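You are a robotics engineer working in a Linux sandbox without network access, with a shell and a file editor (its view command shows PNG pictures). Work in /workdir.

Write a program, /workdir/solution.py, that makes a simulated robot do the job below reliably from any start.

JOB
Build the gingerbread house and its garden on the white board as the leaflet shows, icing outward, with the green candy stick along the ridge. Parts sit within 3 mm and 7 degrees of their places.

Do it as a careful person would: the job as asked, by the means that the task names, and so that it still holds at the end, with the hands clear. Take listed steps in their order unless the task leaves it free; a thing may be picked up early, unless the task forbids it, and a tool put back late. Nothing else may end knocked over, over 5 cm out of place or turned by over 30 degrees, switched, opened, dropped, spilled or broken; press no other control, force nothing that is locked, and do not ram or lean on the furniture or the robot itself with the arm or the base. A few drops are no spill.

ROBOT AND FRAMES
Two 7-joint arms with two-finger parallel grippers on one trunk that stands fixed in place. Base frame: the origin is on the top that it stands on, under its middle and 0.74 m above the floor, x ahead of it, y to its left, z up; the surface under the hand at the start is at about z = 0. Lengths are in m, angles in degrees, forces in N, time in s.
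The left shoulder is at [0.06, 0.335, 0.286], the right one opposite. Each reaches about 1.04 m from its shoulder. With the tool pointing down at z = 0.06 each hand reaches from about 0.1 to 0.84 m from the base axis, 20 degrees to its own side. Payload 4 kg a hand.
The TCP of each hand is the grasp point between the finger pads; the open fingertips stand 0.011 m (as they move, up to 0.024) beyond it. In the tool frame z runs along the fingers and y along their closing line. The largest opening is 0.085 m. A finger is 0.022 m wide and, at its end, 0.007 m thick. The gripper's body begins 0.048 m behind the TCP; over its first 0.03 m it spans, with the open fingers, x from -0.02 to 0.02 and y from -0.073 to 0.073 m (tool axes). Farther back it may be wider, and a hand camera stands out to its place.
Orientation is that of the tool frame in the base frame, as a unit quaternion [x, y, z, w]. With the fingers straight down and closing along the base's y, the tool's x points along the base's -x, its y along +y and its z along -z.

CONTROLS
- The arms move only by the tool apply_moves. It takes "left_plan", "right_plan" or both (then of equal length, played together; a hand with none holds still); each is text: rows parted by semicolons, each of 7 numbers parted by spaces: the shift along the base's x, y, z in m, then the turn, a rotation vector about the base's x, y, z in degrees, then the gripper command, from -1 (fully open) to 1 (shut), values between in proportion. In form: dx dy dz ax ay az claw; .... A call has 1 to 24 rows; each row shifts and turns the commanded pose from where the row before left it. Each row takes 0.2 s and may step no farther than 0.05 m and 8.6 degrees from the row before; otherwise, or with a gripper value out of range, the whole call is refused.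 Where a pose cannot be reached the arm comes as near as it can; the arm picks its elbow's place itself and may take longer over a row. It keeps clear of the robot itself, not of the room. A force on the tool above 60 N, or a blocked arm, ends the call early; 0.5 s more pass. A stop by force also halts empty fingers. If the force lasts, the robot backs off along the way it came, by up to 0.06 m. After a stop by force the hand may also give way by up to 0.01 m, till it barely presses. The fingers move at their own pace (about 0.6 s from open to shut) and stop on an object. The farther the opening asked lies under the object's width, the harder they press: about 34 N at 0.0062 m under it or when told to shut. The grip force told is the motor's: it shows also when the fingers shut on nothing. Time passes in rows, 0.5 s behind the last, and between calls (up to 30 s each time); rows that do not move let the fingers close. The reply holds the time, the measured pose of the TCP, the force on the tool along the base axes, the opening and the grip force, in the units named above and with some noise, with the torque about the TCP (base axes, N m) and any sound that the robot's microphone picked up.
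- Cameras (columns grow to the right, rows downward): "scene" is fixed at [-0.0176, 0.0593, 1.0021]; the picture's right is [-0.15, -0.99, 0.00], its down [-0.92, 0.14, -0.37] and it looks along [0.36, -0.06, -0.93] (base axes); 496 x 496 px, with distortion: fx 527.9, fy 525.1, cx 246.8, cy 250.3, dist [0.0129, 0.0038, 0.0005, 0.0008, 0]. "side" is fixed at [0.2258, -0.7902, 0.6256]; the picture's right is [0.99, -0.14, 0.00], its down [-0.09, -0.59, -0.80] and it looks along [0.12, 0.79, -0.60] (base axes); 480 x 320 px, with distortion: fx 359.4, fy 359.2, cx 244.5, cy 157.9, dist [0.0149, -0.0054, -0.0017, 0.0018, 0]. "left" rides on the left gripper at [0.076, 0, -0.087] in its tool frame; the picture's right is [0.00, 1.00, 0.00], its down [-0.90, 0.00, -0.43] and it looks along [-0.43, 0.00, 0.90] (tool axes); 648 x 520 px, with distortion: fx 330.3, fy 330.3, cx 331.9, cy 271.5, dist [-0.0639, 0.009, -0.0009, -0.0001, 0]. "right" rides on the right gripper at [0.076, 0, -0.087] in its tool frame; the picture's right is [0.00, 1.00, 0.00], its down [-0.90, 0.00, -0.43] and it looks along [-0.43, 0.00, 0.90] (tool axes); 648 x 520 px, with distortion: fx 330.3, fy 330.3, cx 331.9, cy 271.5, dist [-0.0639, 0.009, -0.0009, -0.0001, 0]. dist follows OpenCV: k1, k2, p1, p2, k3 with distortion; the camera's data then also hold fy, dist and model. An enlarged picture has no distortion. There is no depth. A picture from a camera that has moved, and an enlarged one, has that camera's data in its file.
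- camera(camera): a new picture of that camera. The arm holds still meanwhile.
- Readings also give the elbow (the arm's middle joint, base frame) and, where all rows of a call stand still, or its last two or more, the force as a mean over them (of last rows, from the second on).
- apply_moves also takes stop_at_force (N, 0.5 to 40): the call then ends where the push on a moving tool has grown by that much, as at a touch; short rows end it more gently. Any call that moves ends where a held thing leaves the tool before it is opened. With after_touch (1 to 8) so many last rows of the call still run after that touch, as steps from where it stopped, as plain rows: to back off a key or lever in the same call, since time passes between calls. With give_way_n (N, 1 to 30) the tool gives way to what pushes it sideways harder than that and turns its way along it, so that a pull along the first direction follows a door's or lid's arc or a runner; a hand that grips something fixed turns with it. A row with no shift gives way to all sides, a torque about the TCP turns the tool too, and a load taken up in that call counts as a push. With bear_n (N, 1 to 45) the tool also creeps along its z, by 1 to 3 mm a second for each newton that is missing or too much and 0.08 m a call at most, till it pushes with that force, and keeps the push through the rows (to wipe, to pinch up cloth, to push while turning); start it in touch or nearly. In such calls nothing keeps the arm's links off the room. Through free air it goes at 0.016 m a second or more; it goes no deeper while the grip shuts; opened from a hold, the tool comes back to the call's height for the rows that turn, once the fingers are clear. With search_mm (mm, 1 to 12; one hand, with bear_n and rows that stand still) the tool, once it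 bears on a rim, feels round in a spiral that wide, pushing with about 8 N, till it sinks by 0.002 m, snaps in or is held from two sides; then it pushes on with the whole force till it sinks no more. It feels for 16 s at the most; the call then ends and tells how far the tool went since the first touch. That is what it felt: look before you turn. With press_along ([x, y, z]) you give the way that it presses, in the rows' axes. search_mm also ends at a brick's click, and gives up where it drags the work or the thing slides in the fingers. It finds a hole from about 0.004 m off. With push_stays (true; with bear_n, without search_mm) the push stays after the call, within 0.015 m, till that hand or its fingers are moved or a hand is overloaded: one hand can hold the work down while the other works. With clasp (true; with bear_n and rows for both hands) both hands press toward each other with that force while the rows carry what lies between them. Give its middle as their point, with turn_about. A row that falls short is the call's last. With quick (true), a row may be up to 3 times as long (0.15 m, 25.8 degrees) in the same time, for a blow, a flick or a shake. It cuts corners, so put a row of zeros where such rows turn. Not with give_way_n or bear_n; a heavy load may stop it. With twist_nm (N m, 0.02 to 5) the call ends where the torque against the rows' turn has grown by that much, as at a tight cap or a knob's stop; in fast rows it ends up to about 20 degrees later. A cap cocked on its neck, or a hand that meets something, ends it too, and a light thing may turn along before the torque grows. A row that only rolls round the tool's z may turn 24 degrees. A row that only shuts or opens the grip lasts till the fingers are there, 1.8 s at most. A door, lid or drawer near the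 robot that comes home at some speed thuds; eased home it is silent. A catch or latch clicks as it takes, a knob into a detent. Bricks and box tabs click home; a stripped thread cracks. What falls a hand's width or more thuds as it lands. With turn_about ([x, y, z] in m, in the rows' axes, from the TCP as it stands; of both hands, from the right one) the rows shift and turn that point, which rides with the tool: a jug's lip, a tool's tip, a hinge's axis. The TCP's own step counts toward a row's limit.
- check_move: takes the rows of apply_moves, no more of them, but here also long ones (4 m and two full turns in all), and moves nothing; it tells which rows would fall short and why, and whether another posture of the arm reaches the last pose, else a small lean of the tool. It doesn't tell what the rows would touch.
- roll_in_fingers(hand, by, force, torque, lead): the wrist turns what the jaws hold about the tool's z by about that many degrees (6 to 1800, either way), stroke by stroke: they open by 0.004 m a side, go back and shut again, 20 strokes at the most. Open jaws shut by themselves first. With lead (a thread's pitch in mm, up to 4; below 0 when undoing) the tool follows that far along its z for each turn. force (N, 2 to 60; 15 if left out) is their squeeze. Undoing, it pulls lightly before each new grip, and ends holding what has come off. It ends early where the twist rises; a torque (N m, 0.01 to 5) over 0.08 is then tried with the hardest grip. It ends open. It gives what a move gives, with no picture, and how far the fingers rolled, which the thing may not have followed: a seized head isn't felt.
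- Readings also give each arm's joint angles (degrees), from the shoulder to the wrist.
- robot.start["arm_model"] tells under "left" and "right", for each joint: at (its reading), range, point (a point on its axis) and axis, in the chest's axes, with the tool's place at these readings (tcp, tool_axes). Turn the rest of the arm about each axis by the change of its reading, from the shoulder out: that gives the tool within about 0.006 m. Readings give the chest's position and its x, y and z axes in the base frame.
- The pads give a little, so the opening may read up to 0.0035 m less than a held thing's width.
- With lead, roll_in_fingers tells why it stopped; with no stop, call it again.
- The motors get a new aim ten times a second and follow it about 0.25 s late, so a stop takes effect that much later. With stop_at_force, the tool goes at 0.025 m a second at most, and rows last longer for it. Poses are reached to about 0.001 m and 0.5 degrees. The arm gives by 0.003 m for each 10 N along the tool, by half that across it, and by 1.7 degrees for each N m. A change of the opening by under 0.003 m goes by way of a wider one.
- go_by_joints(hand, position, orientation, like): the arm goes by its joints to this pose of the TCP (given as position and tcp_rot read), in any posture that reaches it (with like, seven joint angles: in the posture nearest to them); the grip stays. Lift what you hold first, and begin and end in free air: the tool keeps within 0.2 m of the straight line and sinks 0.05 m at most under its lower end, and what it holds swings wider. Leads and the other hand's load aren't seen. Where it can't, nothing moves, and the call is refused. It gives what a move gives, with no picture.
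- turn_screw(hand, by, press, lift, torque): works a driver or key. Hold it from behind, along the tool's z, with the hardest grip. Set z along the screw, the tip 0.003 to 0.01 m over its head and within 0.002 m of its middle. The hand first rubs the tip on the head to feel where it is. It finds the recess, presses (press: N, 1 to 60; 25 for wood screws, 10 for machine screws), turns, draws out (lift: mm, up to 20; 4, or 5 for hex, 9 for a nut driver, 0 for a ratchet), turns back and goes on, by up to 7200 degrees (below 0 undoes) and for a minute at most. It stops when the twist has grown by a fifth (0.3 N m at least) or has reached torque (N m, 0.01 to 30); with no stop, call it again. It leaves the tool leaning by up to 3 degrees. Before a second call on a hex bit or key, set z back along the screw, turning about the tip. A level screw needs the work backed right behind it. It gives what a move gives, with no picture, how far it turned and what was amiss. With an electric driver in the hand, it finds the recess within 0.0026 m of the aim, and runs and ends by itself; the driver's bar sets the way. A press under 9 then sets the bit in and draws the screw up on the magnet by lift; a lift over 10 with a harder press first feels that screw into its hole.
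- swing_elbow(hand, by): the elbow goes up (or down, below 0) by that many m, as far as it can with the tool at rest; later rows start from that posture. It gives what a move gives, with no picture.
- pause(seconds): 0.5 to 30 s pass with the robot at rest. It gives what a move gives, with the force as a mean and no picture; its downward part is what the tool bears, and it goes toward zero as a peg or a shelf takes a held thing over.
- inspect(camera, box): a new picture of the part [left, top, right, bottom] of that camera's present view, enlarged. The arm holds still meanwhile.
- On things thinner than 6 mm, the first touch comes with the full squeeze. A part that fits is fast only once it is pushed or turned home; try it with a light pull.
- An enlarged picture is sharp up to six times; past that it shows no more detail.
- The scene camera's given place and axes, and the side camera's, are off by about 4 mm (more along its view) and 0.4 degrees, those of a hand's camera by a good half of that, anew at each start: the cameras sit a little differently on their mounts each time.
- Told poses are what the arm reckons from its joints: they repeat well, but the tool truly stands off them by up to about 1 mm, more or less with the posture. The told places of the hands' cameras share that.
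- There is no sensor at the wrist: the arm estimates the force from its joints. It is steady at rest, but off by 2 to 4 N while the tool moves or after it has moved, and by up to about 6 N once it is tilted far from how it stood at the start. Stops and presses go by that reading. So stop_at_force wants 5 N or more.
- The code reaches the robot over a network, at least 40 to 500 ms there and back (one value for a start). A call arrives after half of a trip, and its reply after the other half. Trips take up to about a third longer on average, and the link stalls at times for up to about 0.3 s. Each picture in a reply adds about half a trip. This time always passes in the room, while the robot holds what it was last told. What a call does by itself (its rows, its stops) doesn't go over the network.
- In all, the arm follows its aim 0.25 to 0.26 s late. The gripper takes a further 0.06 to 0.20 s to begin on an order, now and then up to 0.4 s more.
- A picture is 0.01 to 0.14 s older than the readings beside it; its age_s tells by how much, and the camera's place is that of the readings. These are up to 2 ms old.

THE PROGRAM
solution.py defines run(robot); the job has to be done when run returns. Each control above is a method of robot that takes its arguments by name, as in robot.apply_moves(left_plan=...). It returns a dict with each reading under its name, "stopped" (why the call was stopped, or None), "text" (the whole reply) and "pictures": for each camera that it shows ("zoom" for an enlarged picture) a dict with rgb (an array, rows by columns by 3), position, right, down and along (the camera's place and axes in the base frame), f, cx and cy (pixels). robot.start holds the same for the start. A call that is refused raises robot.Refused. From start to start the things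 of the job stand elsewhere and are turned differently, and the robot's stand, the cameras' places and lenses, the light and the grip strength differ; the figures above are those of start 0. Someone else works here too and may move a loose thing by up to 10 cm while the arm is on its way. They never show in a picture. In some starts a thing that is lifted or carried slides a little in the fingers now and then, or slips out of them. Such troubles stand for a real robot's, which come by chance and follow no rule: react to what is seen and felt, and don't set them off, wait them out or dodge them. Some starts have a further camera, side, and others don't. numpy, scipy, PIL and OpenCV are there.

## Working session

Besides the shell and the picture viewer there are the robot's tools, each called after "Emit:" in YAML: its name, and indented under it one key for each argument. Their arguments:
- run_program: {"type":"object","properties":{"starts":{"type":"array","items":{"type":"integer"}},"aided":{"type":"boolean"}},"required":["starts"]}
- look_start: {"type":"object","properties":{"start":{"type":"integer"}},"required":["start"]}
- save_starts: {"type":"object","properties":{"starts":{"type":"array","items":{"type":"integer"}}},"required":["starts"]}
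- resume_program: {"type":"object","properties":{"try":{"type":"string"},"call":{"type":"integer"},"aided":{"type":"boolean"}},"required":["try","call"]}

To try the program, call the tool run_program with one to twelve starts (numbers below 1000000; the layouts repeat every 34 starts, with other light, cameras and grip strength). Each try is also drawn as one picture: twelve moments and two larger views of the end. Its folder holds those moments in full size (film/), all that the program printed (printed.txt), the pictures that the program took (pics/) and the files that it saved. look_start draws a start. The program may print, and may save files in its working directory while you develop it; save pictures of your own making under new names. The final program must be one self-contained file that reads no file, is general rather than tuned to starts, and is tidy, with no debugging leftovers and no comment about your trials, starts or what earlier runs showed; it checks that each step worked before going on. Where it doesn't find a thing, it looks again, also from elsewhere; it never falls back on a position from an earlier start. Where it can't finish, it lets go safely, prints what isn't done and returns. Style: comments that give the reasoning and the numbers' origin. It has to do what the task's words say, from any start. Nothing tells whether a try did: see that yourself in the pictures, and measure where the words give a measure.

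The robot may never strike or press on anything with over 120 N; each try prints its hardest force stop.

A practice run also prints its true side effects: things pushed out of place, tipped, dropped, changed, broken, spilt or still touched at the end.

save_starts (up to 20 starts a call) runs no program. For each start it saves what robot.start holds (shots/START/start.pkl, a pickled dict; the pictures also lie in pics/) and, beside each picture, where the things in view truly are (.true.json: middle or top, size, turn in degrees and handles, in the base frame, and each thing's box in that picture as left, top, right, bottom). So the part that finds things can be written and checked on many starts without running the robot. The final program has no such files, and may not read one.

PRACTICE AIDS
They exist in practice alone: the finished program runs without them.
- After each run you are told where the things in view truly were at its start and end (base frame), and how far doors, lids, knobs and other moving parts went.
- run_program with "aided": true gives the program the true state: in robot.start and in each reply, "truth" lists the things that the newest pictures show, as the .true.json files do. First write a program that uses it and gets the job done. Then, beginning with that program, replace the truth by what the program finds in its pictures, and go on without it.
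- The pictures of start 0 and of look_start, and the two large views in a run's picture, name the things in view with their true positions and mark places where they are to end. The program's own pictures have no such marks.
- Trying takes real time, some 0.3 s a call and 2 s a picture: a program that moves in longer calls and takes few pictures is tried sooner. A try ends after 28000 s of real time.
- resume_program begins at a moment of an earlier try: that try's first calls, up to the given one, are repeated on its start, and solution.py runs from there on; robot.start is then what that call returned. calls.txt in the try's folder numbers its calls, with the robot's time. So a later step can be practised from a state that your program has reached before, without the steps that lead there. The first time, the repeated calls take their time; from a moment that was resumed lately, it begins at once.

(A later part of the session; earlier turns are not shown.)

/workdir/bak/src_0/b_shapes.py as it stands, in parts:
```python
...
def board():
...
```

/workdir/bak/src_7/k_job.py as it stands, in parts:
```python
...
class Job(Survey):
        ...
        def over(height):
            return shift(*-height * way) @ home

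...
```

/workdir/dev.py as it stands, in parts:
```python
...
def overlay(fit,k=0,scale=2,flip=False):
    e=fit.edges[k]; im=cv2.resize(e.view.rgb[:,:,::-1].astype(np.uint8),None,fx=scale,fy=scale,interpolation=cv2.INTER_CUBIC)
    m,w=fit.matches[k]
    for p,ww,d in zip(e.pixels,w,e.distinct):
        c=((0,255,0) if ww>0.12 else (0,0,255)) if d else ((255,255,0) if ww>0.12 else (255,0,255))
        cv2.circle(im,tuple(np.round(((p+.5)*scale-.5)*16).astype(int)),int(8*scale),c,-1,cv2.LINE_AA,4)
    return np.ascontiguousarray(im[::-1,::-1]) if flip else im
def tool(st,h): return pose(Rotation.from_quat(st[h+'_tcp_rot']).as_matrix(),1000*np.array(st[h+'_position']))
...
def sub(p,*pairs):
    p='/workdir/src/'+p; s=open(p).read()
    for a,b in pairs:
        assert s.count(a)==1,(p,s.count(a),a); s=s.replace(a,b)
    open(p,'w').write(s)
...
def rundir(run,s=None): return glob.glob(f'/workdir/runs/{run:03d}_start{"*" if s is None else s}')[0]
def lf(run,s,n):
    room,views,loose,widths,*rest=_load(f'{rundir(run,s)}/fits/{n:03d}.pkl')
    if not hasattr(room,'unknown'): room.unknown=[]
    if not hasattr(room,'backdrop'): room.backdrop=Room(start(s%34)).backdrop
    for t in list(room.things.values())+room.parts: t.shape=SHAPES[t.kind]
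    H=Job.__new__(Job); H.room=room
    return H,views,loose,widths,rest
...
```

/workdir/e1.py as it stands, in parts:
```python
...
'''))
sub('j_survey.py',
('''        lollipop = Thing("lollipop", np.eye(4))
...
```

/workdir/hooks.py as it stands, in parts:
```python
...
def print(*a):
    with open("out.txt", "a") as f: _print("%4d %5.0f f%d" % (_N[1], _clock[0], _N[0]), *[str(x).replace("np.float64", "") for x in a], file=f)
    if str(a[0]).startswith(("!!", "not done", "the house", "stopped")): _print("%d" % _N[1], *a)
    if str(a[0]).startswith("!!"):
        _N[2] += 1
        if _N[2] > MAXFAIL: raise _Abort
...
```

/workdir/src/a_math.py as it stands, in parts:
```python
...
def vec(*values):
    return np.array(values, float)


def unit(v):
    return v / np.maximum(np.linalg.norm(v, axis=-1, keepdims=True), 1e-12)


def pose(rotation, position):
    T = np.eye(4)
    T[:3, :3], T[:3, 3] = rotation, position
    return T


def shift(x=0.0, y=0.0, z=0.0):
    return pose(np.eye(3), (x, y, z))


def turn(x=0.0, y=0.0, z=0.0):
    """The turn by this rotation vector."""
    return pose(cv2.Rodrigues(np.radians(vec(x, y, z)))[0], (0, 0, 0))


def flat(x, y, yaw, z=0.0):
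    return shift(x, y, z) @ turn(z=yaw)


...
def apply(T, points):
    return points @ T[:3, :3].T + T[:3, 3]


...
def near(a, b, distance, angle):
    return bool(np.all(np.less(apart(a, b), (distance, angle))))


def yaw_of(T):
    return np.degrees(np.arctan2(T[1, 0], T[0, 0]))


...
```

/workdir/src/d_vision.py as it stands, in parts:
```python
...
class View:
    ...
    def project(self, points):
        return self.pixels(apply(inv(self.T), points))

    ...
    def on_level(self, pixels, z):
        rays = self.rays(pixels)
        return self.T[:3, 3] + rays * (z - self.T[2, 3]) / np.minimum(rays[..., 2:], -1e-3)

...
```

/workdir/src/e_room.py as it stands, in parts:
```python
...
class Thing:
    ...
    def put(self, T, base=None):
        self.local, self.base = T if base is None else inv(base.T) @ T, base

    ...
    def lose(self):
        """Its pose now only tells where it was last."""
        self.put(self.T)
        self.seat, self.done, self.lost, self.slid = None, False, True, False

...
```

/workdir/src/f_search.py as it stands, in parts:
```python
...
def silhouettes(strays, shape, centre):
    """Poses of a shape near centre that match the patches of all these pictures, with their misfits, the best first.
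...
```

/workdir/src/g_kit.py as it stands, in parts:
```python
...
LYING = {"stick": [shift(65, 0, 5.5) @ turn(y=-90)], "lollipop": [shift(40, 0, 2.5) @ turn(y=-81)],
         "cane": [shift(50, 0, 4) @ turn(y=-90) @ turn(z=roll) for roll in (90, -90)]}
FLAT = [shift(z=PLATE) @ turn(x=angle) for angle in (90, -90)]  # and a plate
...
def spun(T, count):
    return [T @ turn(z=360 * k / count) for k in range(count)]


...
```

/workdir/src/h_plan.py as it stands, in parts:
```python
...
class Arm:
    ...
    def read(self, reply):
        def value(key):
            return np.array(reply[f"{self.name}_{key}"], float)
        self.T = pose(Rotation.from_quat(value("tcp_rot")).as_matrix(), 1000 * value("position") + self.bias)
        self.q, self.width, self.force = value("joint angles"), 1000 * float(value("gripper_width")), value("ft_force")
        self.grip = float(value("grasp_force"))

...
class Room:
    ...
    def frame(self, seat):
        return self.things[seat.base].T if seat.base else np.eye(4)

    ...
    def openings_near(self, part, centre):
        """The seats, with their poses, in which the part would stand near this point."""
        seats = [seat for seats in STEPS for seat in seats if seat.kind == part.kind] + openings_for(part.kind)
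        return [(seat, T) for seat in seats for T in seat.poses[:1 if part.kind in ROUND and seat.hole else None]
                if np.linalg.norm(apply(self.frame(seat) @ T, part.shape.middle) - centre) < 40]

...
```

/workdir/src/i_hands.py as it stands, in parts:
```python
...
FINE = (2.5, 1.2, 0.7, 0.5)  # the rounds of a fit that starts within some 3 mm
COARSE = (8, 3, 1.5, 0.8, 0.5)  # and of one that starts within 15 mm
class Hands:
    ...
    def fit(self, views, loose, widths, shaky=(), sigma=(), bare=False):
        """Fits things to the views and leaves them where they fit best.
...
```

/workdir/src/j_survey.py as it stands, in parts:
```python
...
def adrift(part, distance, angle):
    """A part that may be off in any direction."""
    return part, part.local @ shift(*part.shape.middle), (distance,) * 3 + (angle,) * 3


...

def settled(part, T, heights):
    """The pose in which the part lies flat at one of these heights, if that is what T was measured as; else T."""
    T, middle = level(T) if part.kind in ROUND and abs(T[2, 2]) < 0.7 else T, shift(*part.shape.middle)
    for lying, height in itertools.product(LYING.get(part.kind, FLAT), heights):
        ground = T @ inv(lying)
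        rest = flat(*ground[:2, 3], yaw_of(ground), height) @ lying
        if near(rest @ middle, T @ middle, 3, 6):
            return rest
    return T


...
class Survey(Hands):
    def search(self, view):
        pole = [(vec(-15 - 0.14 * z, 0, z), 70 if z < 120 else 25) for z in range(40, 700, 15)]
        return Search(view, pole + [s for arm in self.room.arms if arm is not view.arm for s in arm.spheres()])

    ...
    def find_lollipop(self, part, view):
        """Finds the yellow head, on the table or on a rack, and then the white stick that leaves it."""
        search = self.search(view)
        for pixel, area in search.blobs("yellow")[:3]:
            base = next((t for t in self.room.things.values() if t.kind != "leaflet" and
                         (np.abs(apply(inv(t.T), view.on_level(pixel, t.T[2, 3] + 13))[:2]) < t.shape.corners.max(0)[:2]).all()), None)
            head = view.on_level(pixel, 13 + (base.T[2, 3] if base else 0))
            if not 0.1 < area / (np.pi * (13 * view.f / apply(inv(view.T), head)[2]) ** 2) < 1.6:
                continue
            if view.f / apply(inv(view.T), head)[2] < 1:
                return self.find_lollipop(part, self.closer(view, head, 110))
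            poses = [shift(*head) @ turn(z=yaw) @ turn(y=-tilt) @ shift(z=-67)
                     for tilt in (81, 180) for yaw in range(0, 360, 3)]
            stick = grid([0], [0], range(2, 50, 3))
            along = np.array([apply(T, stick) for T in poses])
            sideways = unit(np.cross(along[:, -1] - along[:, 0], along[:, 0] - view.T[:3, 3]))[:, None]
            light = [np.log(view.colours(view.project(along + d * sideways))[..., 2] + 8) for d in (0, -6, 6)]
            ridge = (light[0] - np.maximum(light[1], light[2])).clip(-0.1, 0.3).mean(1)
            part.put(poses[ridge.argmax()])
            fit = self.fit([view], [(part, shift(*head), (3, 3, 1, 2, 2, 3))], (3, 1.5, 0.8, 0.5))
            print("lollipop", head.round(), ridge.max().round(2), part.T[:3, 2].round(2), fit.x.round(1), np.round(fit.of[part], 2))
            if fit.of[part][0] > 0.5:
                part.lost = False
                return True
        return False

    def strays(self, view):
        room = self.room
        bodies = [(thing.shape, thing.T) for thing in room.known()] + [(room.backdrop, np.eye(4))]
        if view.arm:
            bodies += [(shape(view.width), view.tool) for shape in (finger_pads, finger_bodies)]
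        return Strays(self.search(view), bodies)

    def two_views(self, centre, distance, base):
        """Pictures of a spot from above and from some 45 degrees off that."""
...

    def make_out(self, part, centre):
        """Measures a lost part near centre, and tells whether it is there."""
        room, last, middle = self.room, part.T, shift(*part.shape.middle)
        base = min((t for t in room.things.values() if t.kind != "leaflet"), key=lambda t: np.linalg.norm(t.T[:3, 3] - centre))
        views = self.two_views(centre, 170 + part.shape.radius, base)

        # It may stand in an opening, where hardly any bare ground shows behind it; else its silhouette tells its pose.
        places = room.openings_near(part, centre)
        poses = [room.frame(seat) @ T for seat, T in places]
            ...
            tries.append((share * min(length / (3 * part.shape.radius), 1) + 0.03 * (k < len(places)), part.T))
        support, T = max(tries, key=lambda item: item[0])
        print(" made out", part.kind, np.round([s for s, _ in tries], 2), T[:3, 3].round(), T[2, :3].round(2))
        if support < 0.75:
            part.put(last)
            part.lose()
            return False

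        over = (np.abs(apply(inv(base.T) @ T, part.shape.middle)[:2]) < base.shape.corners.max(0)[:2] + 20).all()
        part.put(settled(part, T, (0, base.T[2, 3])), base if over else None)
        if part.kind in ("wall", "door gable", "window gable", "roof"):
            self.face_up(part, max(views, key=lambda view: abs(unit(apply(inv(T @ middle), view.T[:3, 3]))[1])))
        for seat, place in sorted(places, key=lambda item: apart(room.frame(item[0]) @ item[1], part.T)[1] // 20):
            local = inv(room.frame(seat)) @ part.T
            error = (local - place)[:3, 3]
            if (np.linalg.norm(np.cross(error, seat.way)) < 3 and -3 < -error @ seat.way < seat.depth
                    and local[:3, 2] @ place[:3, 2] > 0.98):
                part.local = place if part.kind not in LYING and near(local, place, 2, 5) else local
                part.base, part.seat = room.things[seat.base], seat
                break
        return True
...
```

```bash
cd /workdir && cat src/d_vision.py; grep -n "cane\|lollipop\|COLOURS" src/b_shapes.py
```

```text
# ---------------------------------------------------------------- pictures, and fitting shapes to them

class View:
    """A picture without distortion, and the pose of the camera that took it."""

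    def __init__(self, picture, source):
        """source is a fixed camera's name, or an arm; then tool and width tell how its gripper stood."""
        self.source, self.arm = source, None if isinstance(source, str) else source
        self.tool = self.width = None
        self.f, self.centre = picture["f"], vec(picture["cx"], picture["cy"])
        rgb = np.ascontiguousarray(picture["rgb"])
        if picture.get("dist") is not None:
            ideal = np.array([(self.f, 0, picture["cx"]), (0, self.f, picture["cy"]), (0, 0, 1)])
            real = ideal.copy()
            real[1, 1] = picture.get("fy", self.f)
            rgb = cv2.undistort(rgb, real, np.array(picture["dist"], float), None, ideal)
        self.rgb = rgb.astype(np.float32)
        self.size = vec(*rgb.shape[1::-1])
        axes = np.array([picture["right"], picture["down"], picture["along"]]).T
        self.T = pose(Rotation.from_matrix(axes).as_matrix(), 1000 * np.array(picture["position"]))

    def pixels(self, seen):
        """Pixels of points that are given in the camera's frame."""
        return self.centre + self.f * seen[..., :2] / np.maximum(seen[..., 2:], 1e-3)

    def project(self, points):
        return self.pixels(apply(inv(self.T), points))

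    def inside(self, pixels, margin=0):
        return ((pixels >= margin) & (pixels <= self.size - 1 - margin)).all(-1)

    def rays(self, pixels):
        pixels = np.asarray(pixels, float)
        return np.concatenate([(pixels - self.centre) / self.f, np.ones_like(pixels[..., :1])], -1) @ self.T[:3, :3].T

    def on_level(self, pixels, z):
        rays = self.rays(pixels)
        return self.T[:3, 3] + rays * (z - self.T[2, 3]) / np.minimum(rays[..., 2:], -1e-3)

    def on_table(self, pixels):
        return (np.abs(self.on_level(pixels, 0) - (300, 0, 0)) < (430, 700, 1)).all(-1)

    def colours(self, pixels):
        maps = np.asarray(pixels, np.float32)
        return cv2.remap(self.rgb, maps[..., 0], maps[..., 1], cv2.INTER_LINEAR, borderMode=cv2.BORDER_REPLICATE)


def clipped(loop, near=15.0):
    """The part of a loop that lies before the camera."""
    if loop[:, 2].min() >= near:
        return loop
    kept = []
    for a, b in zip(loop, np.roll(loop, -1, 0)):
        if a[2] >= near:
            kept.append(a)
        if (a[2] >= near) != (b[2] >= near):
            kept.append(a + (b - a) * (near - a[2]) / (b[2] - a[2]))
    return np.array(kept).reshape(-1, 3)


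def render(view, bodies):
    """For each pixel: one over the depth, the number of the body (-1: the table) and its material.

    bodies are pairs of a shape and its pose in the camera's frame.
    """
    width, height = view.size.astype(int)
    nearness = np.zeros((height, width), np.float32)
    which, material = np.full((height, width), -1, np.int16), np.zeros((height, width), np.int8)
    us = ((np.arange(width) - view.centre[0]) / view.f).astype(np.float32)
    vs = ((np.arange(height) - view.centre[1]) / view.f).astype(np.float32)
    for number, (shape, T) in enumerate(bodies):
        normals = shape.normals @ T[:3, :3].T
        offsets = shape.offsets + normals @ T[:3, 3]
        for i in np.flatnonzero(offsets < -1e-3):
            loops = [np.clip(view.pixels(c), -2e4, 2e4) for c in (clipped(apply(T, p)) for p in shape.faces[i][0])
                     if len(c)]
            if not loops:
                continue
            x0, y0 = np.maximum(np.floor(loops[0].min(0)), 0).astype(int)
            x1, y1 = np.minimum(np.ceil(loops[0].max(0)) + 1, view.size).astype(int)
            if x1 <= x0 or y1 <= y0:
                continue
            mask = np.zeros((y1 - y0, x1 - x0), np.uint8)
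            cv2.fillPoly(mask, [np.round((p - (x0, y0)) * 16).astype(np.int32) for p in loops], 1, shift=4)
            a, b, c = normals[i] / offsets[i]
            depths = np.maximum(apply(T, shape.faces[i][0][0])[:, 2], 15)
            near = np.clip(a * us[x0:x1] + b * vs[y0:y1, None] + c, 1 / depths.max(), 1 / depths.min())
            area = np.s_[y0:y1, x0:x1]
            front = (mask > 0) & (near > nearness[area])
            nearness[area][front], which[area][front], material[area][front] = near[front], number, shape.materials[i]
    return nearness, which, material


# Differences of log colour don't depend on exposure or colour cast. Brightness counts least, since
# shadows change it as much as materials do.
FEATURES = vec((1, -1, 0), (0, 0.6, -0.6), (0.12, 0.17, 0.06))
SIGNATURES = np.log(np.array([(3 * colours)[:3] for colours in COLOURS.values()]) + 8.0) @ FEATURES.T


class Edges:
    """Points on the visible edges of some bodies, and the colour steps found near each in a picture."""

    def __init__(self, view, bodies, tracked, reach):
        self.view = view
        nearness, which, material = render(view, bodies)
        parts = [(np.full(len(p[0]), k), *p) for k in tracked for p in [self.outline(view, *bodies[k])]]
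        body, points, ways, marks = (np.concatenate(column) for column in zip(*parts))
        poses = np.array([T for _, T in bodies])[body]
        seen = np.einsum("nij,nj->ni", poses[:, :3, :3], points) + poses[:, :3, 3]
        pixels = view.pixels(seen)
        along = unit(view.pixels(seen + 0.1 * np.einsum("nij,nj->ni", poses[:, :3, :3], ways)) - pixels)
        normals = np.c_[-along[:, 1], along[:, 0]]
        keep = view.inside(pixels, 5) & (seen[:, 2] > 20)
        body, points, marks, seen, pixels, normals = (a[keep] for a in (body, points, marks, seen, pixels, normals))

        # What the drawing shows on the two sides tells whether an edge is visible, and how it should look.
        sides = [tuple(np.round(pixels + s * normals).astype(int).T[::-1]) for s in (-2.5, 2.5)]
        slack = 3 + 8 * seen[:, 2] / view.f
        hidden = [(nearness[s] > 1 / np.maximum(seen[:, 2] - np.where(which[s] == body, 3 * slack, slack), 1))
                  for s in sides]
        own = [which[s] == body for s in sides]
        beyond = ~view.on_table(pixels)  # past the table's edges, any colour may show
        before, after = (np.where(beyond & (which[s] < 0), MATERIALS.index("room"), material[s]) for s in sides)
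        keep = ~hidden[0] & ~hidden[1] & np.where(marks, own[0] & own[1], own[0] | own[1])
        self.body, self.points, self.normals = body[keep], points[keep], normals[keep]
        self.pixels, self.scale = pixels[keep], seen[keep, 2] / view.f
        # An opening is darker than what surrounds it, in the same hue.
        contrast = (SIGNATURES[after][:, None] - SIGNATURES[before][:, :, None]).reshape(-1, 9, 3)
        self.contrast = np.where(marks[:, None, None], (0, 0, 0.25), contrast)[keep]
        self.distinct = (np.linalg.norm(self.contrast, axis=2).max(1) > 0.05) & (marks | (before != after))[keep]
        self.search(reach)

    @staticmethod
    def outline(view, shape, T):
        """Points every 5 pixels on creases, silhouettes and marks, with the edges' directions."""
        eye = inv(T)[:3, 3]
        facing = (shape.normals @ eye > shape.offsets)[shape.edge_faces]
        edges = shape.edges[(facing[:, 0] != facing[:, 1]) | (facing[:, 0] & shape.sharp)]
        count = len(edges)
        edges = np.concatenate([edges] + [np.stack([m, np.roll(m, -1, 0)], 1) for m in shape.marks])
        ends = np.clip(view.pixels(apply(T, edges)), -2000, 2600)
        lengths = np.linalg.norm(ends[:, 1] - ends[:, 0], axis=1)
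        counts = np.where(lengths > 1.5, np.ceil(lengths / 5), 0).astype(int)
        edge = np.repeat(np.arange(len(edges)), counts)
        part = (np.arange(len(edge)) - np.repeat(np.cumsum(counts) - counts, counts) + 0.5) / counts[edge]
        ways = edges[edge, 1] - edges[edge, 0]
        return edges[edge, 0] + part[:, None] * ways, unit(ways), edge >= count

    def search(self, reach):
        """The peaks of the expected colour step along each normal: their offsets (pixels) and merits."""
        self.offsets = self.merits = np.zeros((len(self.pixels), 1))
        if not len(self.pixels):
            return
        span = int(np.clip(reach / np.median(self.scale), 3, 70)) + 4
        steps = np.arange(-span, span + 1.0)
        line = self.pixels[:, None] + steps[:, None] * self.normals[:, None]
        along = np.c_[self.normals[:, 1], -self.normals[:, 0]][:, None]
        profile = sum(self.view.colours(line + s * along) for s in (-1.2, 0, 1.2)) / 3
        slope = gaussian_filter1d(profile, 1.0, 1, order=1) / (gaussian_filter1d(profile, 3.0, 1) + 8) @ FEATURES.T
        answer = np.where(self.distinct[:, None], (slope @ unit(self.contrast).transpose(0, 2, 1)).max(2),
                          np.abs(slope[..., 2]))
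        a, b, c = answer[:, :-2], answer[:, 1:-1], answer[:, 2:]
        peak = (b > a) & (b >= c) & (b > 0.006)
        self.offsets = steps[1:-1] + np.where(peak, 0.5 * (c - a) / np.maximum(2 * b - a - c, 1e-9), 0)
        self.merits = np.where(peak, b ** 2 / (b ** 2 + 0.02 ** 2) * np.sqrt(np.abs(b) / b.max(1, keepdims=True)
                                                                             .clip(1e-6)), 0)

    def shifts(self, bodies):
        """How far (pixels) each point lies along its normal when the bodies have these poses."""
        poses = np.array([T for _, T in bodies])[self.body]
        seen = np.einsum("nij,nj->ni", poses[:, :3, :3], self.points) + poses[:, :3, 3]
        return ((self.view.pixels(seen) - self.pixels) * self.normals).sum(1)

    def match(self, shifts, width):
        """The likeliest peak for each point: its distance (mm) and its weight (0 to 1)."""
        misses = (self.offsets - shifts[:, None]) * self.scale[:, None]
        weights = self.merits * np.exp(-0.5 * (misses / np.hypot(width, 0.8 * self.scale)[:, None]) ** 2)
        best = np.arange(len(shifts)), weights.argmax(1)
        return misses[best], weights[best]

    def votes(self, shifts, width):
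        """Much the same weights, summed up for many sets of shifts (mm) at once."""
        places = np.arange(-60, 61) * width / 2
        misses = self.offsets * self.scale[:, None]
        table = np.zeros((len(misses), len(places)))
        point, peak = np.nonzero(self.merits)
        np.maximum.at(table, point, self.merits[point, peak, None]
                      * np.exp(-0.5 * ((misses[point, peak, None] - places) / width) ** 2))
        table *= (self.scale * np.where(self.distinct, 1, 0.3))[:, None]
        return table[np.arange(len(table)), np.clip(np.round(2 * shifts / width).astype(int) + 60, 0, 120)].sum(1)


class Fit:
    """Finds the numbers x for which drawn edges lie on the edges in the pictures.

    scene(x, k) gives the bodies in the frame of view k's camera; the first `tracked` of them are fitted,
    the others only hide things or lie behind them. sigma is how far each number is expected to be from 0.
    Each of the widths (mm) is one round, from coarse to fine. A round wider than 5 mm begins with a random
    search, so that it isn't caught by a wrong edge on the way.
    """

    def __init__(self, views, scene, tracked, sigma, widths):
        sigma = np.array(sigma, float)
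        self.x = np.zeros(len(sigma))
        for width in widths:
            self.edges = [Edges(v, scene(self.x, k), range(tracked), 2.5 * width) for k, v in enumerate(views)]

            def shifts(x):
                return [e.shifts(scene(x, k)) for k, e in enumerate(self.edges)]

            def in_mm(values):
                return np.concatenate([v * e.scale for v, e in zip(values, self.edges)])

            here = in_mm(shifts(self.x))
            J = np.array([(in_mm(shifts(self.x + 0.05 * d)) - here) / 0.05 for d in np.eye(len(sigma))]).T
            if width > 5:
                self.x, width = self.x + self.scatter(J, sigma), 2
            # Neighbouring points err together: 10 mm of edge count as one measurement of 0.25 mm.
            trust = np.concatenate([np.where(e.distinct, 1, 0.5) * 5 * e.scale / 10 / (0.25 ** 2 + (0.3 * e.scale) ** 2)
                                    for e in self.edges])
            for narrow in np.linspace(1, 0.5, 6):
                matches = [e.match(s, width * narrow) for e, s in zip(self.edges, shifts(self.x))]
                misses, weights = (np.concatenate(column) for column in zip(*matches))
                W = J.T * (weights * trust)
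                self.information = W @ J + np.diag(sigma ** -2.0)
                self.x = self.x + np.linalg.solve(self.information, W @ misses - self.x / sigma ** 2)
        self.matches = [e.match(s, 0.5) for e, s in zip(self.edges, shifts(self.x))]

    def scatter(self, J, sigma):
        """The step with the most votes; each round of tries is drawn round the best ones of the round before."""
        random, best = np.random.default_rng(0), np.zeros((1, len(sigma)))
        ends = np.cumsum([len(e.scale) for e in self.edges])[:-1]
        for spread, width in ((1.2, 2.0), (0.4, 1.5), (0.15, 1.0), (0.07, 1.0)):
            noise = random.normal(size=(1500, len(sigma))) * random.random((1500, 1)) ** 0.3
            tries = np.vstack([best, best[random.integers(len(best), size=1500)] + spread * sigma * noise])
            votes = sum(e.votes(s, width) for e, s in zip(self.edges, np.split(tries @ J.T, ends, 1)))
            best = tries[np.argsort(-votes * np.exp(-0.01 * ((tries / sigma) ** 2).sum(1)))[:25]]
        return best[0]

    def support(self, body=None):
        """The share of a body's distinct edges that the pictures confirm, and their length (mm)."""
        found = length = 0.0
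        for edges, (_, weights) in zip(self.edges, self.matches):
            lengths = 5 * edges.scale * edges.distinct * (body is None or edges.body == body)
            found, length = found + lengths @ (weights > 0.12), length + lengths.sum()
        return found / max(length, 1e-6), length
5:COLOURS = {"table": [(88, 112, 86)], "board": [(195, 190, 180)], "wood": [(170, 128, 72)], "ginger": [(130, 76, 38)],
10:MATERIALS = list(COLOURS)
141:        # The round parts stand on their origin. A cane's hook points along x.
142:        "cane": Shape().tube([(0, 0), (0, 63.5)] + hook, [4, 4] + [4.2] * 10 + [3.7], "red candy")
145:        "lollipop": Shape().tube([(0, 0), (0, 54.8)], 2.5, "white")
189:                   ("cane", flat(45, -50, 90, -18) @ turn(y=2.5)), ("cane", flat(45, 10, 90, -18) @ turn(y=2.5)),
```

```bash
cd /workdir && export OMP_NUM_THREADS=1 && sed -n 1,12p src/b_shapes.py; sed -n 132,150p src/b_shapes.py; cat > t93.py <<'E'
from dev import *
H,views,loose,widths,rest=lf(38,315,201)
part=loose[0][0]; room=H.room; board=room.things['board']
print(board.T[:3,3],yaw_of(board.T), part.shape.middle, part.shape.radius)
mid=shift(*part.shape.middle)
res=[]
t=time.time()
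for yaw in (-7,83,173,263):
  for ly in LYING['cane']:
    T=flat(0,0,yaw,20)@ly
    T=shift(*(vec(337,190,0)-apply(T,part.shape.middle)*(1,1,0)))@T
    part.put(T)
    H.fit(views,[adrift(part,3,6)],COARSE[:3]); f=H.fit(views,[adrift(part,1,2)],FINE[1:])
    print(yaw,np.round(f.of[part],2),part.T[:3,3].round(),part.T[:3,2].round(2),part.T[:3,0].round(2)); res.append((f.of[part][0],f))
print(time.time()-t)
f=max(res,key=lambda r:r[0])[1]
ims=[]
for k,v in enumerate(views):
    im=overlay(f,k,2); c=(v.project(vec(337,190,24))*2).astype(int); im=cv2.copyMakeBorder(im,300,300,300,300,0); ims.append(im[c[1]+50:c[1]+550,c[0]:c[0]+600])
cv2.imwrite('m.png',np.hstack(ims))
E
python t93.py
```

```text
# ---------------------------------------------------------------- the kit
# All sizes were measured in close pictures of the parts. A plate's frame has x along it, z up from the
# line that it rests on, and its iced face looking along -y.

COLOURS = {"table": [(88, 112, 86)], "board": [(195, 190, 180)], "wood": [(170, 128, 72)], "ginger": [(130, 76, 38)],
           "white": [(195, 195, 190), (125, 120, 112)], "yellow": [(205, 160, 25)], "paper": [(190, 178, 155)],
           "red": [(145, 28, 28)], "dark": [(40, 40, 40)], "pad": [(100, 98, 98)],
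           "red candy": [(175, 135, 130), (135, 40, 35), (195, 180, 170)], "green candy": [(195, 195, 190), (45, 110, 55)],
           "room": [(60, 50, 45), (190, 190, 190), (70, 80, 120)]}
MATERIALS = list(COLOURS)
PLATE = 3.3  # half of a plate's thickness

        "roof": Shape().prism([rounded(68, 45, 3, 45)] + lug_holes, PLATE, "ginger").slabs((68, 0, 90)).finish(),
        "door": Shape().prism([mirrored(tab(11) + [(16, 0)] + arc(0, 30, 16, 0, 82, 6))], PLATE, "ginger")
                       .prism([mirrored([(13.1, 2)] + arc(0, 30, 13.1, 0, 82, 6))], 0.1, "red", shift(y=-PLATE - 0.1))
                       .slabs((16, 0, 38), (11, -10, 46)).finish(),
        "fence": Shape().prism([mirrored(fence)], PLATE, "ginger").slabs((28, 0, 34), (18, -10, 0)).finish(),
        "tabbed tree": Shape().prism([mirrored(tabbed)], PLATE, "ginger")
                              .slabs((15, -10, 0), (31, 0, 14), (25, 14, 34), (19, 34, 53), (14, 53, 62)).finish(),
        "pointed tree": Shape().prism([mirrored(pointed)], PLATE, "ginger")
                               .slabs((31, 0, 14), (25, 14, 34), (19, 34, 53), (14, 53, 66), (7, 66, 80)).finish(),
        # The round parts stand on their origin. A cane's hook points along x.
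        "cane": Shape().tube([(0, 0), (0, 63.5)] + hook, [4, 4] + [4.2] * 10 + [3.7], "red candy")
                       .box((-4, -4, 0), (4, 4, 70)).box((-4, -4, 59), (26.2, 4, 81)).finish(),
        "stick": Shape().tube([(0, 0), (0, 130)], 5.5, "green candy").box((-5.5, -5.5, 0), (5.5, 5.5, 130)).finish(),
        "lollipop": Shape().tube([(0, 0), (0, 54.8)], 2.5, "white")
                           .tube([(0, z) for z in 67 - 12.5 * np.cos(ball)], 12.5 * np.sin(ball), "yellow")
                           .box((-2.5, -2.5, 0), (2.5, 2.5, 55)).box((-12, -12, 55), (12, 12, 79)).finish(),
    }


[356.25  94.62  19.9 ] -93.98246843571872 [11.    0.   40.34] 43.040427558220074
-7 [  0.14 283.16] [384. 160.  28.] [-0.98  0.17 -0.01] [ 0.17  0.98 -0.12]
-7 [  0.13 397.72] [390. 189.  25.] [-0.98  0.19 -0.03] [-0.19 -0.98 -0.04]
83 [  0.47 227.88] [350. 220.  27.] [-0.13 -0.99 -0.05] [-0.98  0.12  0.17]
83 [  0.71 339.94] [330. 231.  28.] [-0.11 -0.99 -0.09] [ 0.99 -0.09 -0.14]
173 [  0.04 288.98] [303. 199.  27.] [ 0.97 -0.22  0.09] [-0.22 -0.97 -0.05]
173 [  0.15 275.32] [282. 188.  26.] [ 0.93 -0.36  0.09] [0.36 0.93 0.03]
263 [  0.97 448.39] [321. 150.  23.] [0.11 0.99 0.01] [ 0.99 -0.11 -0.01]
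263 [  0.7  337.33] [338. 148.  30.] [ 0.19  0.98 -0.09] [-0.98  0.19  0.06]
3.8056390285491943
```

View /workdir/m.png

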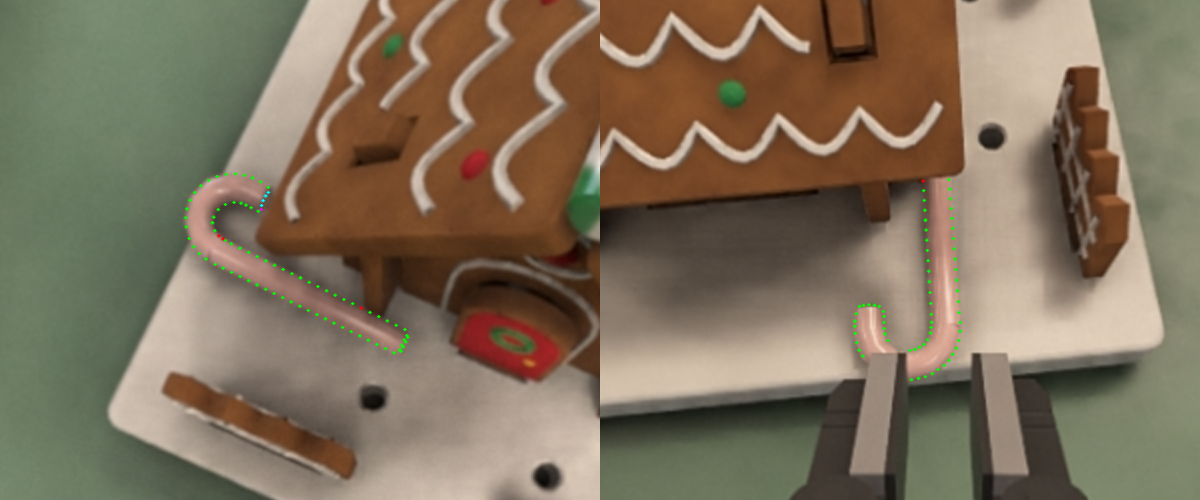

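```bash
cd /workdir && grep -H "made out" runs/0[23]*/out.txt | cut -c1-230 | tail -30; cat t76.py | head -40
```

```text
runs/023_start100/out.txt:  96   142 f59 !! left wall: it can't be made out in the fingers
runs/023_start100/out.txt: 108   152 f71 !! left wall: it can't be made out in the fingers
runs/023_start100/out.txt: 120   164 f83 !! left wall: it can't be made out in the fingers
runs/023_start100/out.txt: 132   173 f95 !! left wall: it can't be made out in the fingers
runs/023_start105/out.txt: 108   226 f35 !! window gable: it can't be made out in the fingers
runs/023_start105/out.txt: 120   238 f45 !! window gable: it can't be made out in the fingers
runs/023_start105/out.txt: 132   250 f55 !! window gable: it can't be made out in the fingers
runs/023_start105/out.txt: 144   263 f65 !! window gable: it can't be made out in the fingers
runs/023_start105/out.txt: 156   275 f75 !! window gable: it can't be made out in the fingers
runs/023_start105/out.txt: 169   292 f84 !! window gable: it can't be made out in the fingers
runs/023_start106/out.txt:  58   119 f21 !! left wall: it can't be made out in the fingers
runs/023_start106/out.txt:  70   130 f31 !! left wall: it can't be made out in the fingers
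runs/023_start106/out.txt:  82   140 f40 !! left wall: it can't be made out in the fingers
runs/023_start106/out.txt:  94   150 f50 !! left wall: it can't be made out in the fingers
runs/023_start106/out.txt: 106   159 f60 !! left wall: it can't be made out in the fingers
runs/023_start106/out.txt: 118   170 f70 !! left wall: it can't be made out in the fingers
runs/030_start110/out.txt: 167   281 f63 !! door: it can't be made out in the fingers
runs/030_start110/out.txt: 180   295 f75 !! door: it can't be made out in the fingers
runs/030_start110/out.txt: 193   308 f86 !! door: it can't be made out in the fingers
runs/030_start110/out.txt: 205   317 f98 !! door: it can't be made out in the fingers
runs/030_start110/out.txt: 217   326 f110 !! door: it can't be made out in the fingers
runs/037_start107/out.txt: 427   840 f190  made out cane [0.38 0.37 0.35 0.36 0.26 0.38 0.47 0.42 0.25 0.86 0.71 0.86 0.86 0.86 0.64 0.43 0.5 ] [321. -52.  47.] [-0.99 -0.02  0.13]
runs/037_start130/out.txt: 731  1397 f286  made out lollipop [0.06 0.06 0.73 0.36 0.32 0.38 0.21 0.55 0.32 0.47 0.35 0.39 0.42 0.41] [ 271. -152.   92.] [-0.33 -0.05 -0.94]
runs/037_start130/out.txt: 743  1434 f312  made out lollipop [0.21 0.19 0.22 0.2  0.35 0.31 0.37 0.36 0.24 0.26 0.33 0.2 ] [ 206. -495.   50.] [ 0.52 -0.53 -0.67]
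runs/037_start130/out.txt: 755  1466 f336  made out lollipop [0.14 0.17 0.15 0.16 0.17 0.11 0.11 0.15 0.16 0.13 0.16] [72. 36. 70.] [ 0.55 -0.3  -0.78]
runs/037_start130/out.txt: 763  1490 f358  made out lollipop [0.12 0.11 0.11 0.13 0.11 0.14 0.13 0.13 0.16 0.17] [620.  94.  48.] [ 0.12 -0.97 -0.23]
runs/038_start107/out.txt: 390   824 f183  made out lollipop [0.18 0.18 0.16 0.16 0.18 0.12 0.17 0.11 0.13 0.13 0.13 0.11] [-131.   29.   51.] [ 0.84  0.35 -0.43]
runs/038_start107/out.txt: 411   888 f209  made out lollipop [0.18 0.15 0.13 0.13 0.14 0.12 0.12 0.13 0.13 0.15 0.11 0.12] [-130.   35.   48.] [ 0.81  0.46 -0.36]
runs/038_start315/out.txt: 355   650 f163  made out cane [0.25 0.28 0.34 0.19 0.33 0.19 0.23 0.62 0.4  0.32 0.56 0.33] [ 215. -106.    1.] [-0.91 -0.28  0.31]
runs/038_start315/out.txt: 371   707 f201  made out cane [0.39 0.27 0.31 0.41 0.33 0.39 0.66 0.81 0.76 0.77 0.65 0.79 0.63 0.57 0.64 0.56 0.71 0.67] [331. 230.  19.] [-0.97  0.25  0.09]
from drops import *
D=pickle.load(open('d1.pkl','rb'))+pickle.load(open('d2.pkl','rb'))
want=sys.argv[1]
for s,name,T in D:
    if name!=want or s not in map(int,sys.argv[2:]): continue
    room,p,seat=state(s,name); b=min((t for t in room.things.values() if t.kind!='leaflet'),key=lambda t:np.linalg.norm(t.T[:3,3]-apply(T,p.shape.middle))); p.put(settled(p,T,(0,b.T[2,3]))); p.seat=None
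    m=apply(inv(b.T)@p.T,p.shape.middle); out=[]
    poses=[p.T] if p.kind not in ROUND else [level(p.T)@turn(z=r) for r in (0,20,-20)]
    obst={'table':[TABLE],'post':POST}
    for k,t in enumerate(room.known()):
        if t is not p: obst[t.kind+str(k)]=t.boxes()
    for g in GRASPS[p.kind]:
        for P in poses:
            S=Solids(gripper_boxes(g.opening(True))); S2=Solids(gripper_boxes(g.width))
            gs={k:min(S.gaps(P@g.T@S.T,Solids(v))[0],S2.gaps(P@g.T@S2.T,Solids(v))[0]) for k,v in obst.items()}
            k=min(gs,key=gs.get); out.append((round(gs[k],1),k,g.width,(P@g.T)[2,2].round(2)))
    print(s,b.kind,m.round(),(inv(b.T)@p.T)[:3,2].round(1),sorted(out,reverse=True)[:4])
```

```bash
cd /workdir && export OMP_NUM_THREADS=1 && cat > e3.py <<'E'
from dev import *
s=open('/workdir/src/j_survey.py').read()
a=s.index('    def make_out(self'); b=s.index('        over = (np.abs(apply(inv(base.T) @ T')
s=s[:a]+'''    def likeliest(self, part, views, poses, distance, angle):
        """Fits the part from each of these poses; gives the best result's support, and its pose."""
        tries = []
        for T in poses:
            part.put(T)
            self.fit(views, [adrift(part, distance, angle)], COARSE[:3])
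            share, length = self.fit(views, [adrift(part, 1, 2)], FINE[1:]).of[part]
            tries.append((share * min(length / (3 * part.shape.radius), 1), part.T))
        print(" tries", part.kind, np.round([s for s, _ in tries], 2))
        return max(tries, key=lambda item: item[0], default=(0.0, part.T))

    def pose_in(self, part, views, centre, base):
        """The pose of a lost part near centre that these views support best, with that support."""
        room, middle = self.room, shift(*part.shape.middle)
        # It may stand in an opening, where hardly any bare ground shows behind it; else its silhouette tells its pose.
        standing_up, outlined = [room.frame(seat) @ T for seat, T in room.openings_near(part, centre)], []
        for T in silhouettes([self.strays(view) for view in views], part.shape, centre)[1]:
            if not any(near(T @ middle, other @ middle, 3, 8) for other in standing_up + outlined):
                outlined += spun(T, 2 if part.kind == "door" else 1)
        support, T = self.likeliest(part, views, standing_up, 3, 6)
        best = max((support + 0.03, T), self.likeliest(part, views, outlined, 3, 6), key=lambda item: item[0])
        if 0.45 < best[0] < 0.93:
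            # Some of it fits. Most things end up lying flat, so all ways to do that are tried about there.
            x, y, z = apply(best[1], part.shape.middle)
            ground = base.T[2, 3] * (z > 15 and over(base, vec(x, y, z)))
            lying = [turn(z=yaw) @ T for T in LYING.get(part.kind, FLAT) for yaw in range(0, 360, 24)]
            lying = [shift(*(x, y, ground) - apply(T, part.shape.middle) * (1, 1, 0)) @ T for T in lying]
            best = max(best, self.likeliest(part, views, lying, 7, 6), key=lambda item: item[0])
        return best

    def make_out(self, part, centre):
        """Measures a lost part near centre, and tells whether it is there."""
        room, last, middle = self.room, part.T, shift(*part.shape.middle)
        base = min((t for t in room.things.values() if t.kind != "leaflet"), key=lambda t: np.linalg.norm(t.T[:3, 3] - centre))
        views = self.two_views(centre, 170 + part.shape.radius, base)
        part.lost = False
        support, T = self.pose_in(part, views, centre, base)
        print(" made out", part.kind, round(support, 2), T[:3, 3].round(), T[2, :3].round(2))
        if support < 0.75:
            part.put(last)
            part.lose()
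            return False

'''+s[b:]
open('/workdir/src/j_survey.py','w').write(s)
sub('j_survey.py',
('''        over = (np.abs(apply(inv(base.T) @ T, part.shape.middle)[:2]) < base.shape.corners.max(0)[:2] + 20).all()
        part.put(settled(part, T, (0, base.T[2, 3])), base if over else None)
''','''        part.put(settled(part, T, (0, base.T[2, 3])), base if over(base, apply(T, part.shape.middle), 20) else None)
'''),
('''        for seat, place in sorted(places, key=''','''        for seat, place in sorted(room.openings_near(part, centre), key='''),
('''def settled(part''','''def over(base, point, margin=0):
    """Whether the point is over the board or a rack."""
    return (np.abs(apply(inv(base.T), point)[:2]) < base.shape.corners.max(0)[:2] + margin).all()


def settled(part'''),
('''            base = next((t for t in self.room.things.values() if t.kind != "leaflet" and
                         (np.abs(apply(inv(t.T), view.on_level(pixel, t.T[2, 3] + 13))[:2]) < t.shape.corners.max(0)[:2]).all()), None)
''','''            base = next((t for t in self.room.things.values()
                         if t.kind != "leaflet" and over(t, view.on_level(pixel, t.T[2, 3] + 13))), None)
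'''))
E
python e3.py; cat > t94.py <<'E'
from dev import *
ims=[]
for r,s,n,c in ((38,315,201,(321,159,15)),(38,315,163,(219,-130,15)),(37,107,190,None),(37,130,286,None)):
    H,views,loose,widths,rest=lf(r,s,n); part=loose[0][0]; room=H.room
    if c is None:
        import re
        L=open(rundir(r,s)+'/out.txt').read().splitlines(); i=[k for k,l in enumerate(L) if f' f{n} ' in l and 'made out' in l][0]
        l=[x for x in L[:i] if 'strays' in x][-1]; print(l)
        cs=[vec(*map(float,m.split(','))) for m in re.findall(r'array\(\[(.*?)\]',l)]
        tgt=views[0].on_level(views[0].project(views[0].T[:3,3]+200*apply(pose(views[0].tool[:3,:3],(0,0,0)),unit(vec(-.25,0,1)))),15)
        c=min(cs,key=lambda p:np.linalg.norm(p-tgt))
    c=vec(*c)
    base = min((t for t in room.things.values() if t.kind != "leaflet"), key=lambda t: np.linalg.norm(t.T[:3, 3] - c))
    t=time.time(); su,T=H.pose_in(part,views,c,base); print(r,s,c,round(su,2),apply(T,part.shape.middle).round(),T[2,:3].round(2),round(time.time()-t))
    part.put(T); f=H.fit(views,[adrift(part,1,2)],FINE[1:])
    for k,v in enumerate(views):
        im=overlay(f,k,1.5); p=(v.project(apply(T,part.shape.middle))*1.5).astype(int); im=cv2.copyMakeBorder(im,300,300,300,300,0); ims.append(im[p[1]+130:p[1]+470,p[0]+130:p[0]+470])
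cv2.imwrite('m.png',np.vstack([np.hstack(ims[:4]),np.hstack(ims[4:])]))
E
python t94.py | cut -c1-260
```

```text
 tries cane [0.37 0.24 0.28 0.38 0.28 0.37]
 tries cane [0.75 0.78 0.78 0.68 0.5  0.65 0.98 0.54 0.57 0.59 0.34 0.78]
38 315 [321. 159.  15.] 0.98 [336. 189.  22.] [-0.04 -1.    0.05] 10
 tries cane []
 tries cane [0.28 0.36 0.26 0.   0.61 0.21 0.23 0.28 0.   0.   0.   0.  ]
 tries cane [0.11 0.19 0.21 0.22 0.22 0.11 0.16 0.28 0.32 0.19 0.2  0.35 0.3  0.09 0.16 0.15 0.19 0.25 0.2  0.3  0.19 0.23 0.19 0.16 0.15 0.2  0.29 0.16 0.22 0.15]
38 315 [ 219. -130.   15.] 0.61 [ 248. -148.   16.] [0.39 0.92 0.11] 22
 420   819 f154  strays [((1.3), array([305., -54.,  15.])), (1.2, array([293., -42.,  69.]))]
 tries cane [0.39 0.34 0.18 0.33 0.17 0.39 0.44 0.38 0.26]
 tries cane [0.64 0.49 0.65 0.62 0.55 0.59 0.85 0.48 0.51 0.48 0.54 0.63]
 tries cane [0.55 0.42 0.28 0.31 0.37 0.1  0.24 0.35 0.28 0.27 0.09 0.   0.35 0.22 0.55 0.49 0.34 0.12 0.27 0.28 0.24 0.31 0.47 0.31 0.35 0.19 0.   0.39 0.1  0.5 ]
37 107 [305. -54.  15.] 0.85 [281. -41.  41.] [-0.99 -0.01  0.13] 25
 724  1377 f256  strays [(1.2, array([ 229., -191.,   82.]))]
 tries lollipop [0.11 0.11]
 tries lollipop [0.36 0.22 0.57 0.41 0.34 0.17 0.08 0.1  0.03 0.05 0.03 0.11]
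 tries lollipop [0.28 0.13 0.23 0.   0.15 0.19 0.27 0.76 0.59 0.26 0.03 0.19 0.2  0.19 0.17]
37 130 [ 229. -191.   82.] 0.76 [ 262. -132.   22.] [ 1.   -0.02 -0.04] 16
```

View /workdir/m.png

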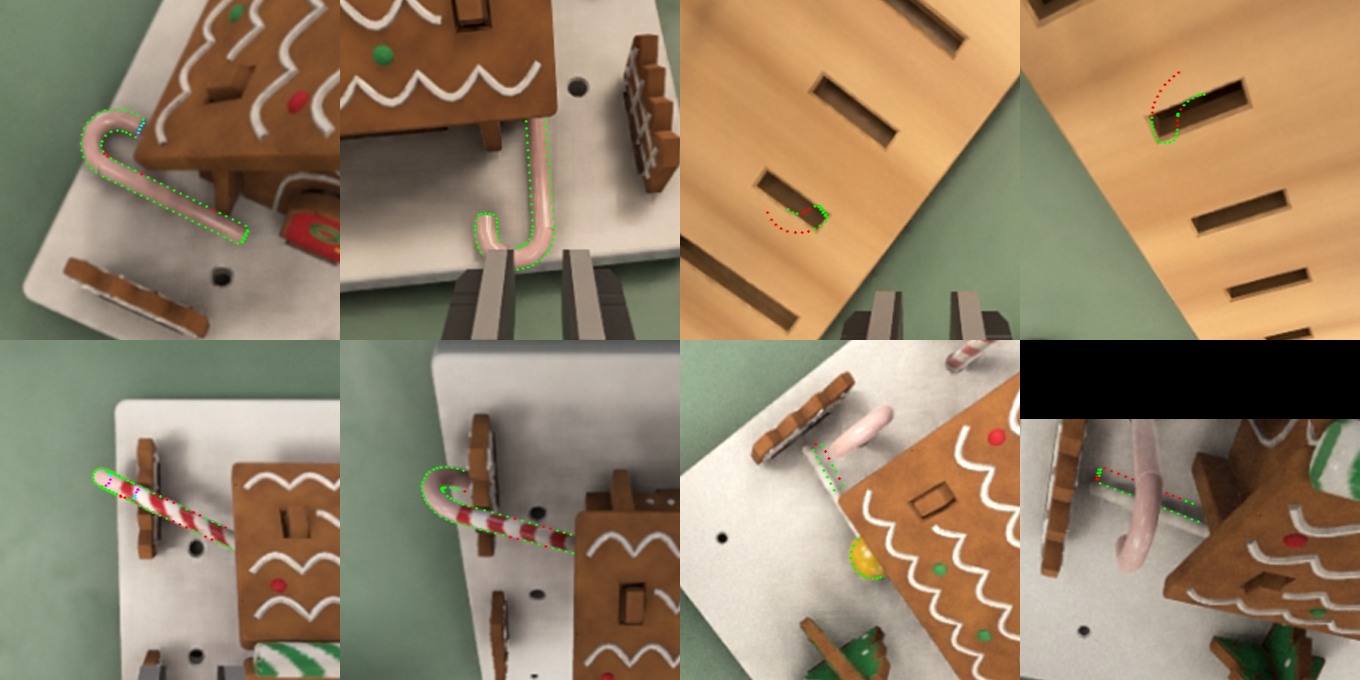

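```bash
cd /workdir && grep -H "slipped out" runs/0*/out.txt | cut -c1-150; echo; for r in 033 034 035 036 037 038; do echo $r $(ls -d runs/${r}_* | wc -l) $(grep -h "slid in the fingers" runs/${r}_*/out.txt | sed 's/.*!! //; s/:.*//' | sort | uniq -c | tr -s ' \n' ' '); done
```

```text
runs/023_start104/out.txt:  89   231 f15 !! left wall: it slipped out of the fingers
runs/029_start101/out.txt: 133   264 f43 !! door: it slipped out of the fingers
runs/029_start104/out.txt: 260   533 f97 !! left roof: it slipped out of the fingers
runs/029_start105/out.txt: 139   279 f51 !! door: it slipped out of the fingers
runs/029_start107/out.txt: 161   361 f55 !! door: it slipped out of the fingers
runs/030_start112/out.txt: 410   740 f154 !! right cane: it slipped out of the fingers
runs/030_start113/out.txt: 296   497 f94 !! candy stick: it slipped out of the fingers
runs/030_start114/out.txt: 205   384 f64 !! door: it slipped out of the fingers
runs/032_start104/out.txt: 233   484 f132 !! door: it slipped out of the fingers
runs/032_start113/out.txt: 435   723 f155 !! left cane: it slipped out of the fingers
runs/032_start122/out.txt: 200   392 f97 !! door: it slipped out of the fingers
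runs/037_start107/out.txt: 413   805 f154 !! left cane: it slipped out of the fingers
runs/037_start130/out.txt: 717  1363 f256 !! lollipop: it slipped out of the fingers
runs/038_start315/out.txt: 341   613 f137 !! left cane: it slipped out of the fingers

033 5
034 3
035 2
036 3
037 12 1 left cane 1 left wall 2 lollipop 1 right roof
038 12 2 door 3 door gable 2 left cane 1 left roof 1 lollipop 2 right roofgrep: runs/034_*/out.txt: No such file or directory
grep: runs/035_*/out.txt: No such file or directory
```

```bash
cd /workdir && cat > wl.py <<'E'
import re,sys,glob
r,s,a,b=map(int,sys.argv[1:5]); h=sys.argv[5]
t=open(f'/workdir/runs/{r:03d}_start{s}/log.txt').read()
for m in re.finditer(r'^(\d+) (\w+) (.*)\n -> ((?:.*\n)*?)(?=^\d+ \w+ \{|\Z)',t,re.M):
    n=int(m.group(1))
    if a<=n<=b and m.group(2) not in('check_move','camera','inspect'):
        x=m.group(4)
        g=lambda k:(re.search(k+r': (.*)',x) or [0,''])[1]
        print(n,m.group(2)[:6],g('clock'),g(h+'_position'),g(h+'_gripper_width'),g(h+'_grasp_force'),[l[:70] for l in x.splitlines() if 'stop' in l or 'sound' in l or 'left the' in l])
E
grep -v refit runs/037_start107/out.txt | tail -22 | head -14 | cut -c1-160
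```

```text
 394   778 f148   line [ 2.2 -0.   0. ] [0.3 0.4 0.4]
 396   780 f148  in 15.1 [  0.8  -1.7 -15.1   0.1  -0.1   0.2]
 396   780 f149  held 0.83 204 0.5 7.8 False
 398   782 f150  held 0.92 204 0.5 7.5 False
 401   788 f150   line [-1.1  1.9  0. ] [ 0. -0.  0.]
 403   790 f150  in 14.9 [  1.8   1.2 -14.9  -0.   -0.1  -0.3]
 403   790 f151  held 0.79 201 0.5 7.7 False
 405   792 f152  held 0.9 204 0.6 7.8 False
 408   798 f152   line [-1.1 -1.9  0. ] [ 0.1 -0.3 -0.1]
 410   799 f152  in 15.0 [ -2.    0.5 -15.    0.   -0.1   0.1]
 410   799 f153  held 0.81 204 0.6 7.5 False
 412   802 f154  held 0.88 204 0.6 7.3 False
 413   805 f154 !! left cane: it slipped out of the fingers
 419   819 f154 over board 0.93 0.94 [3. 1.]
```

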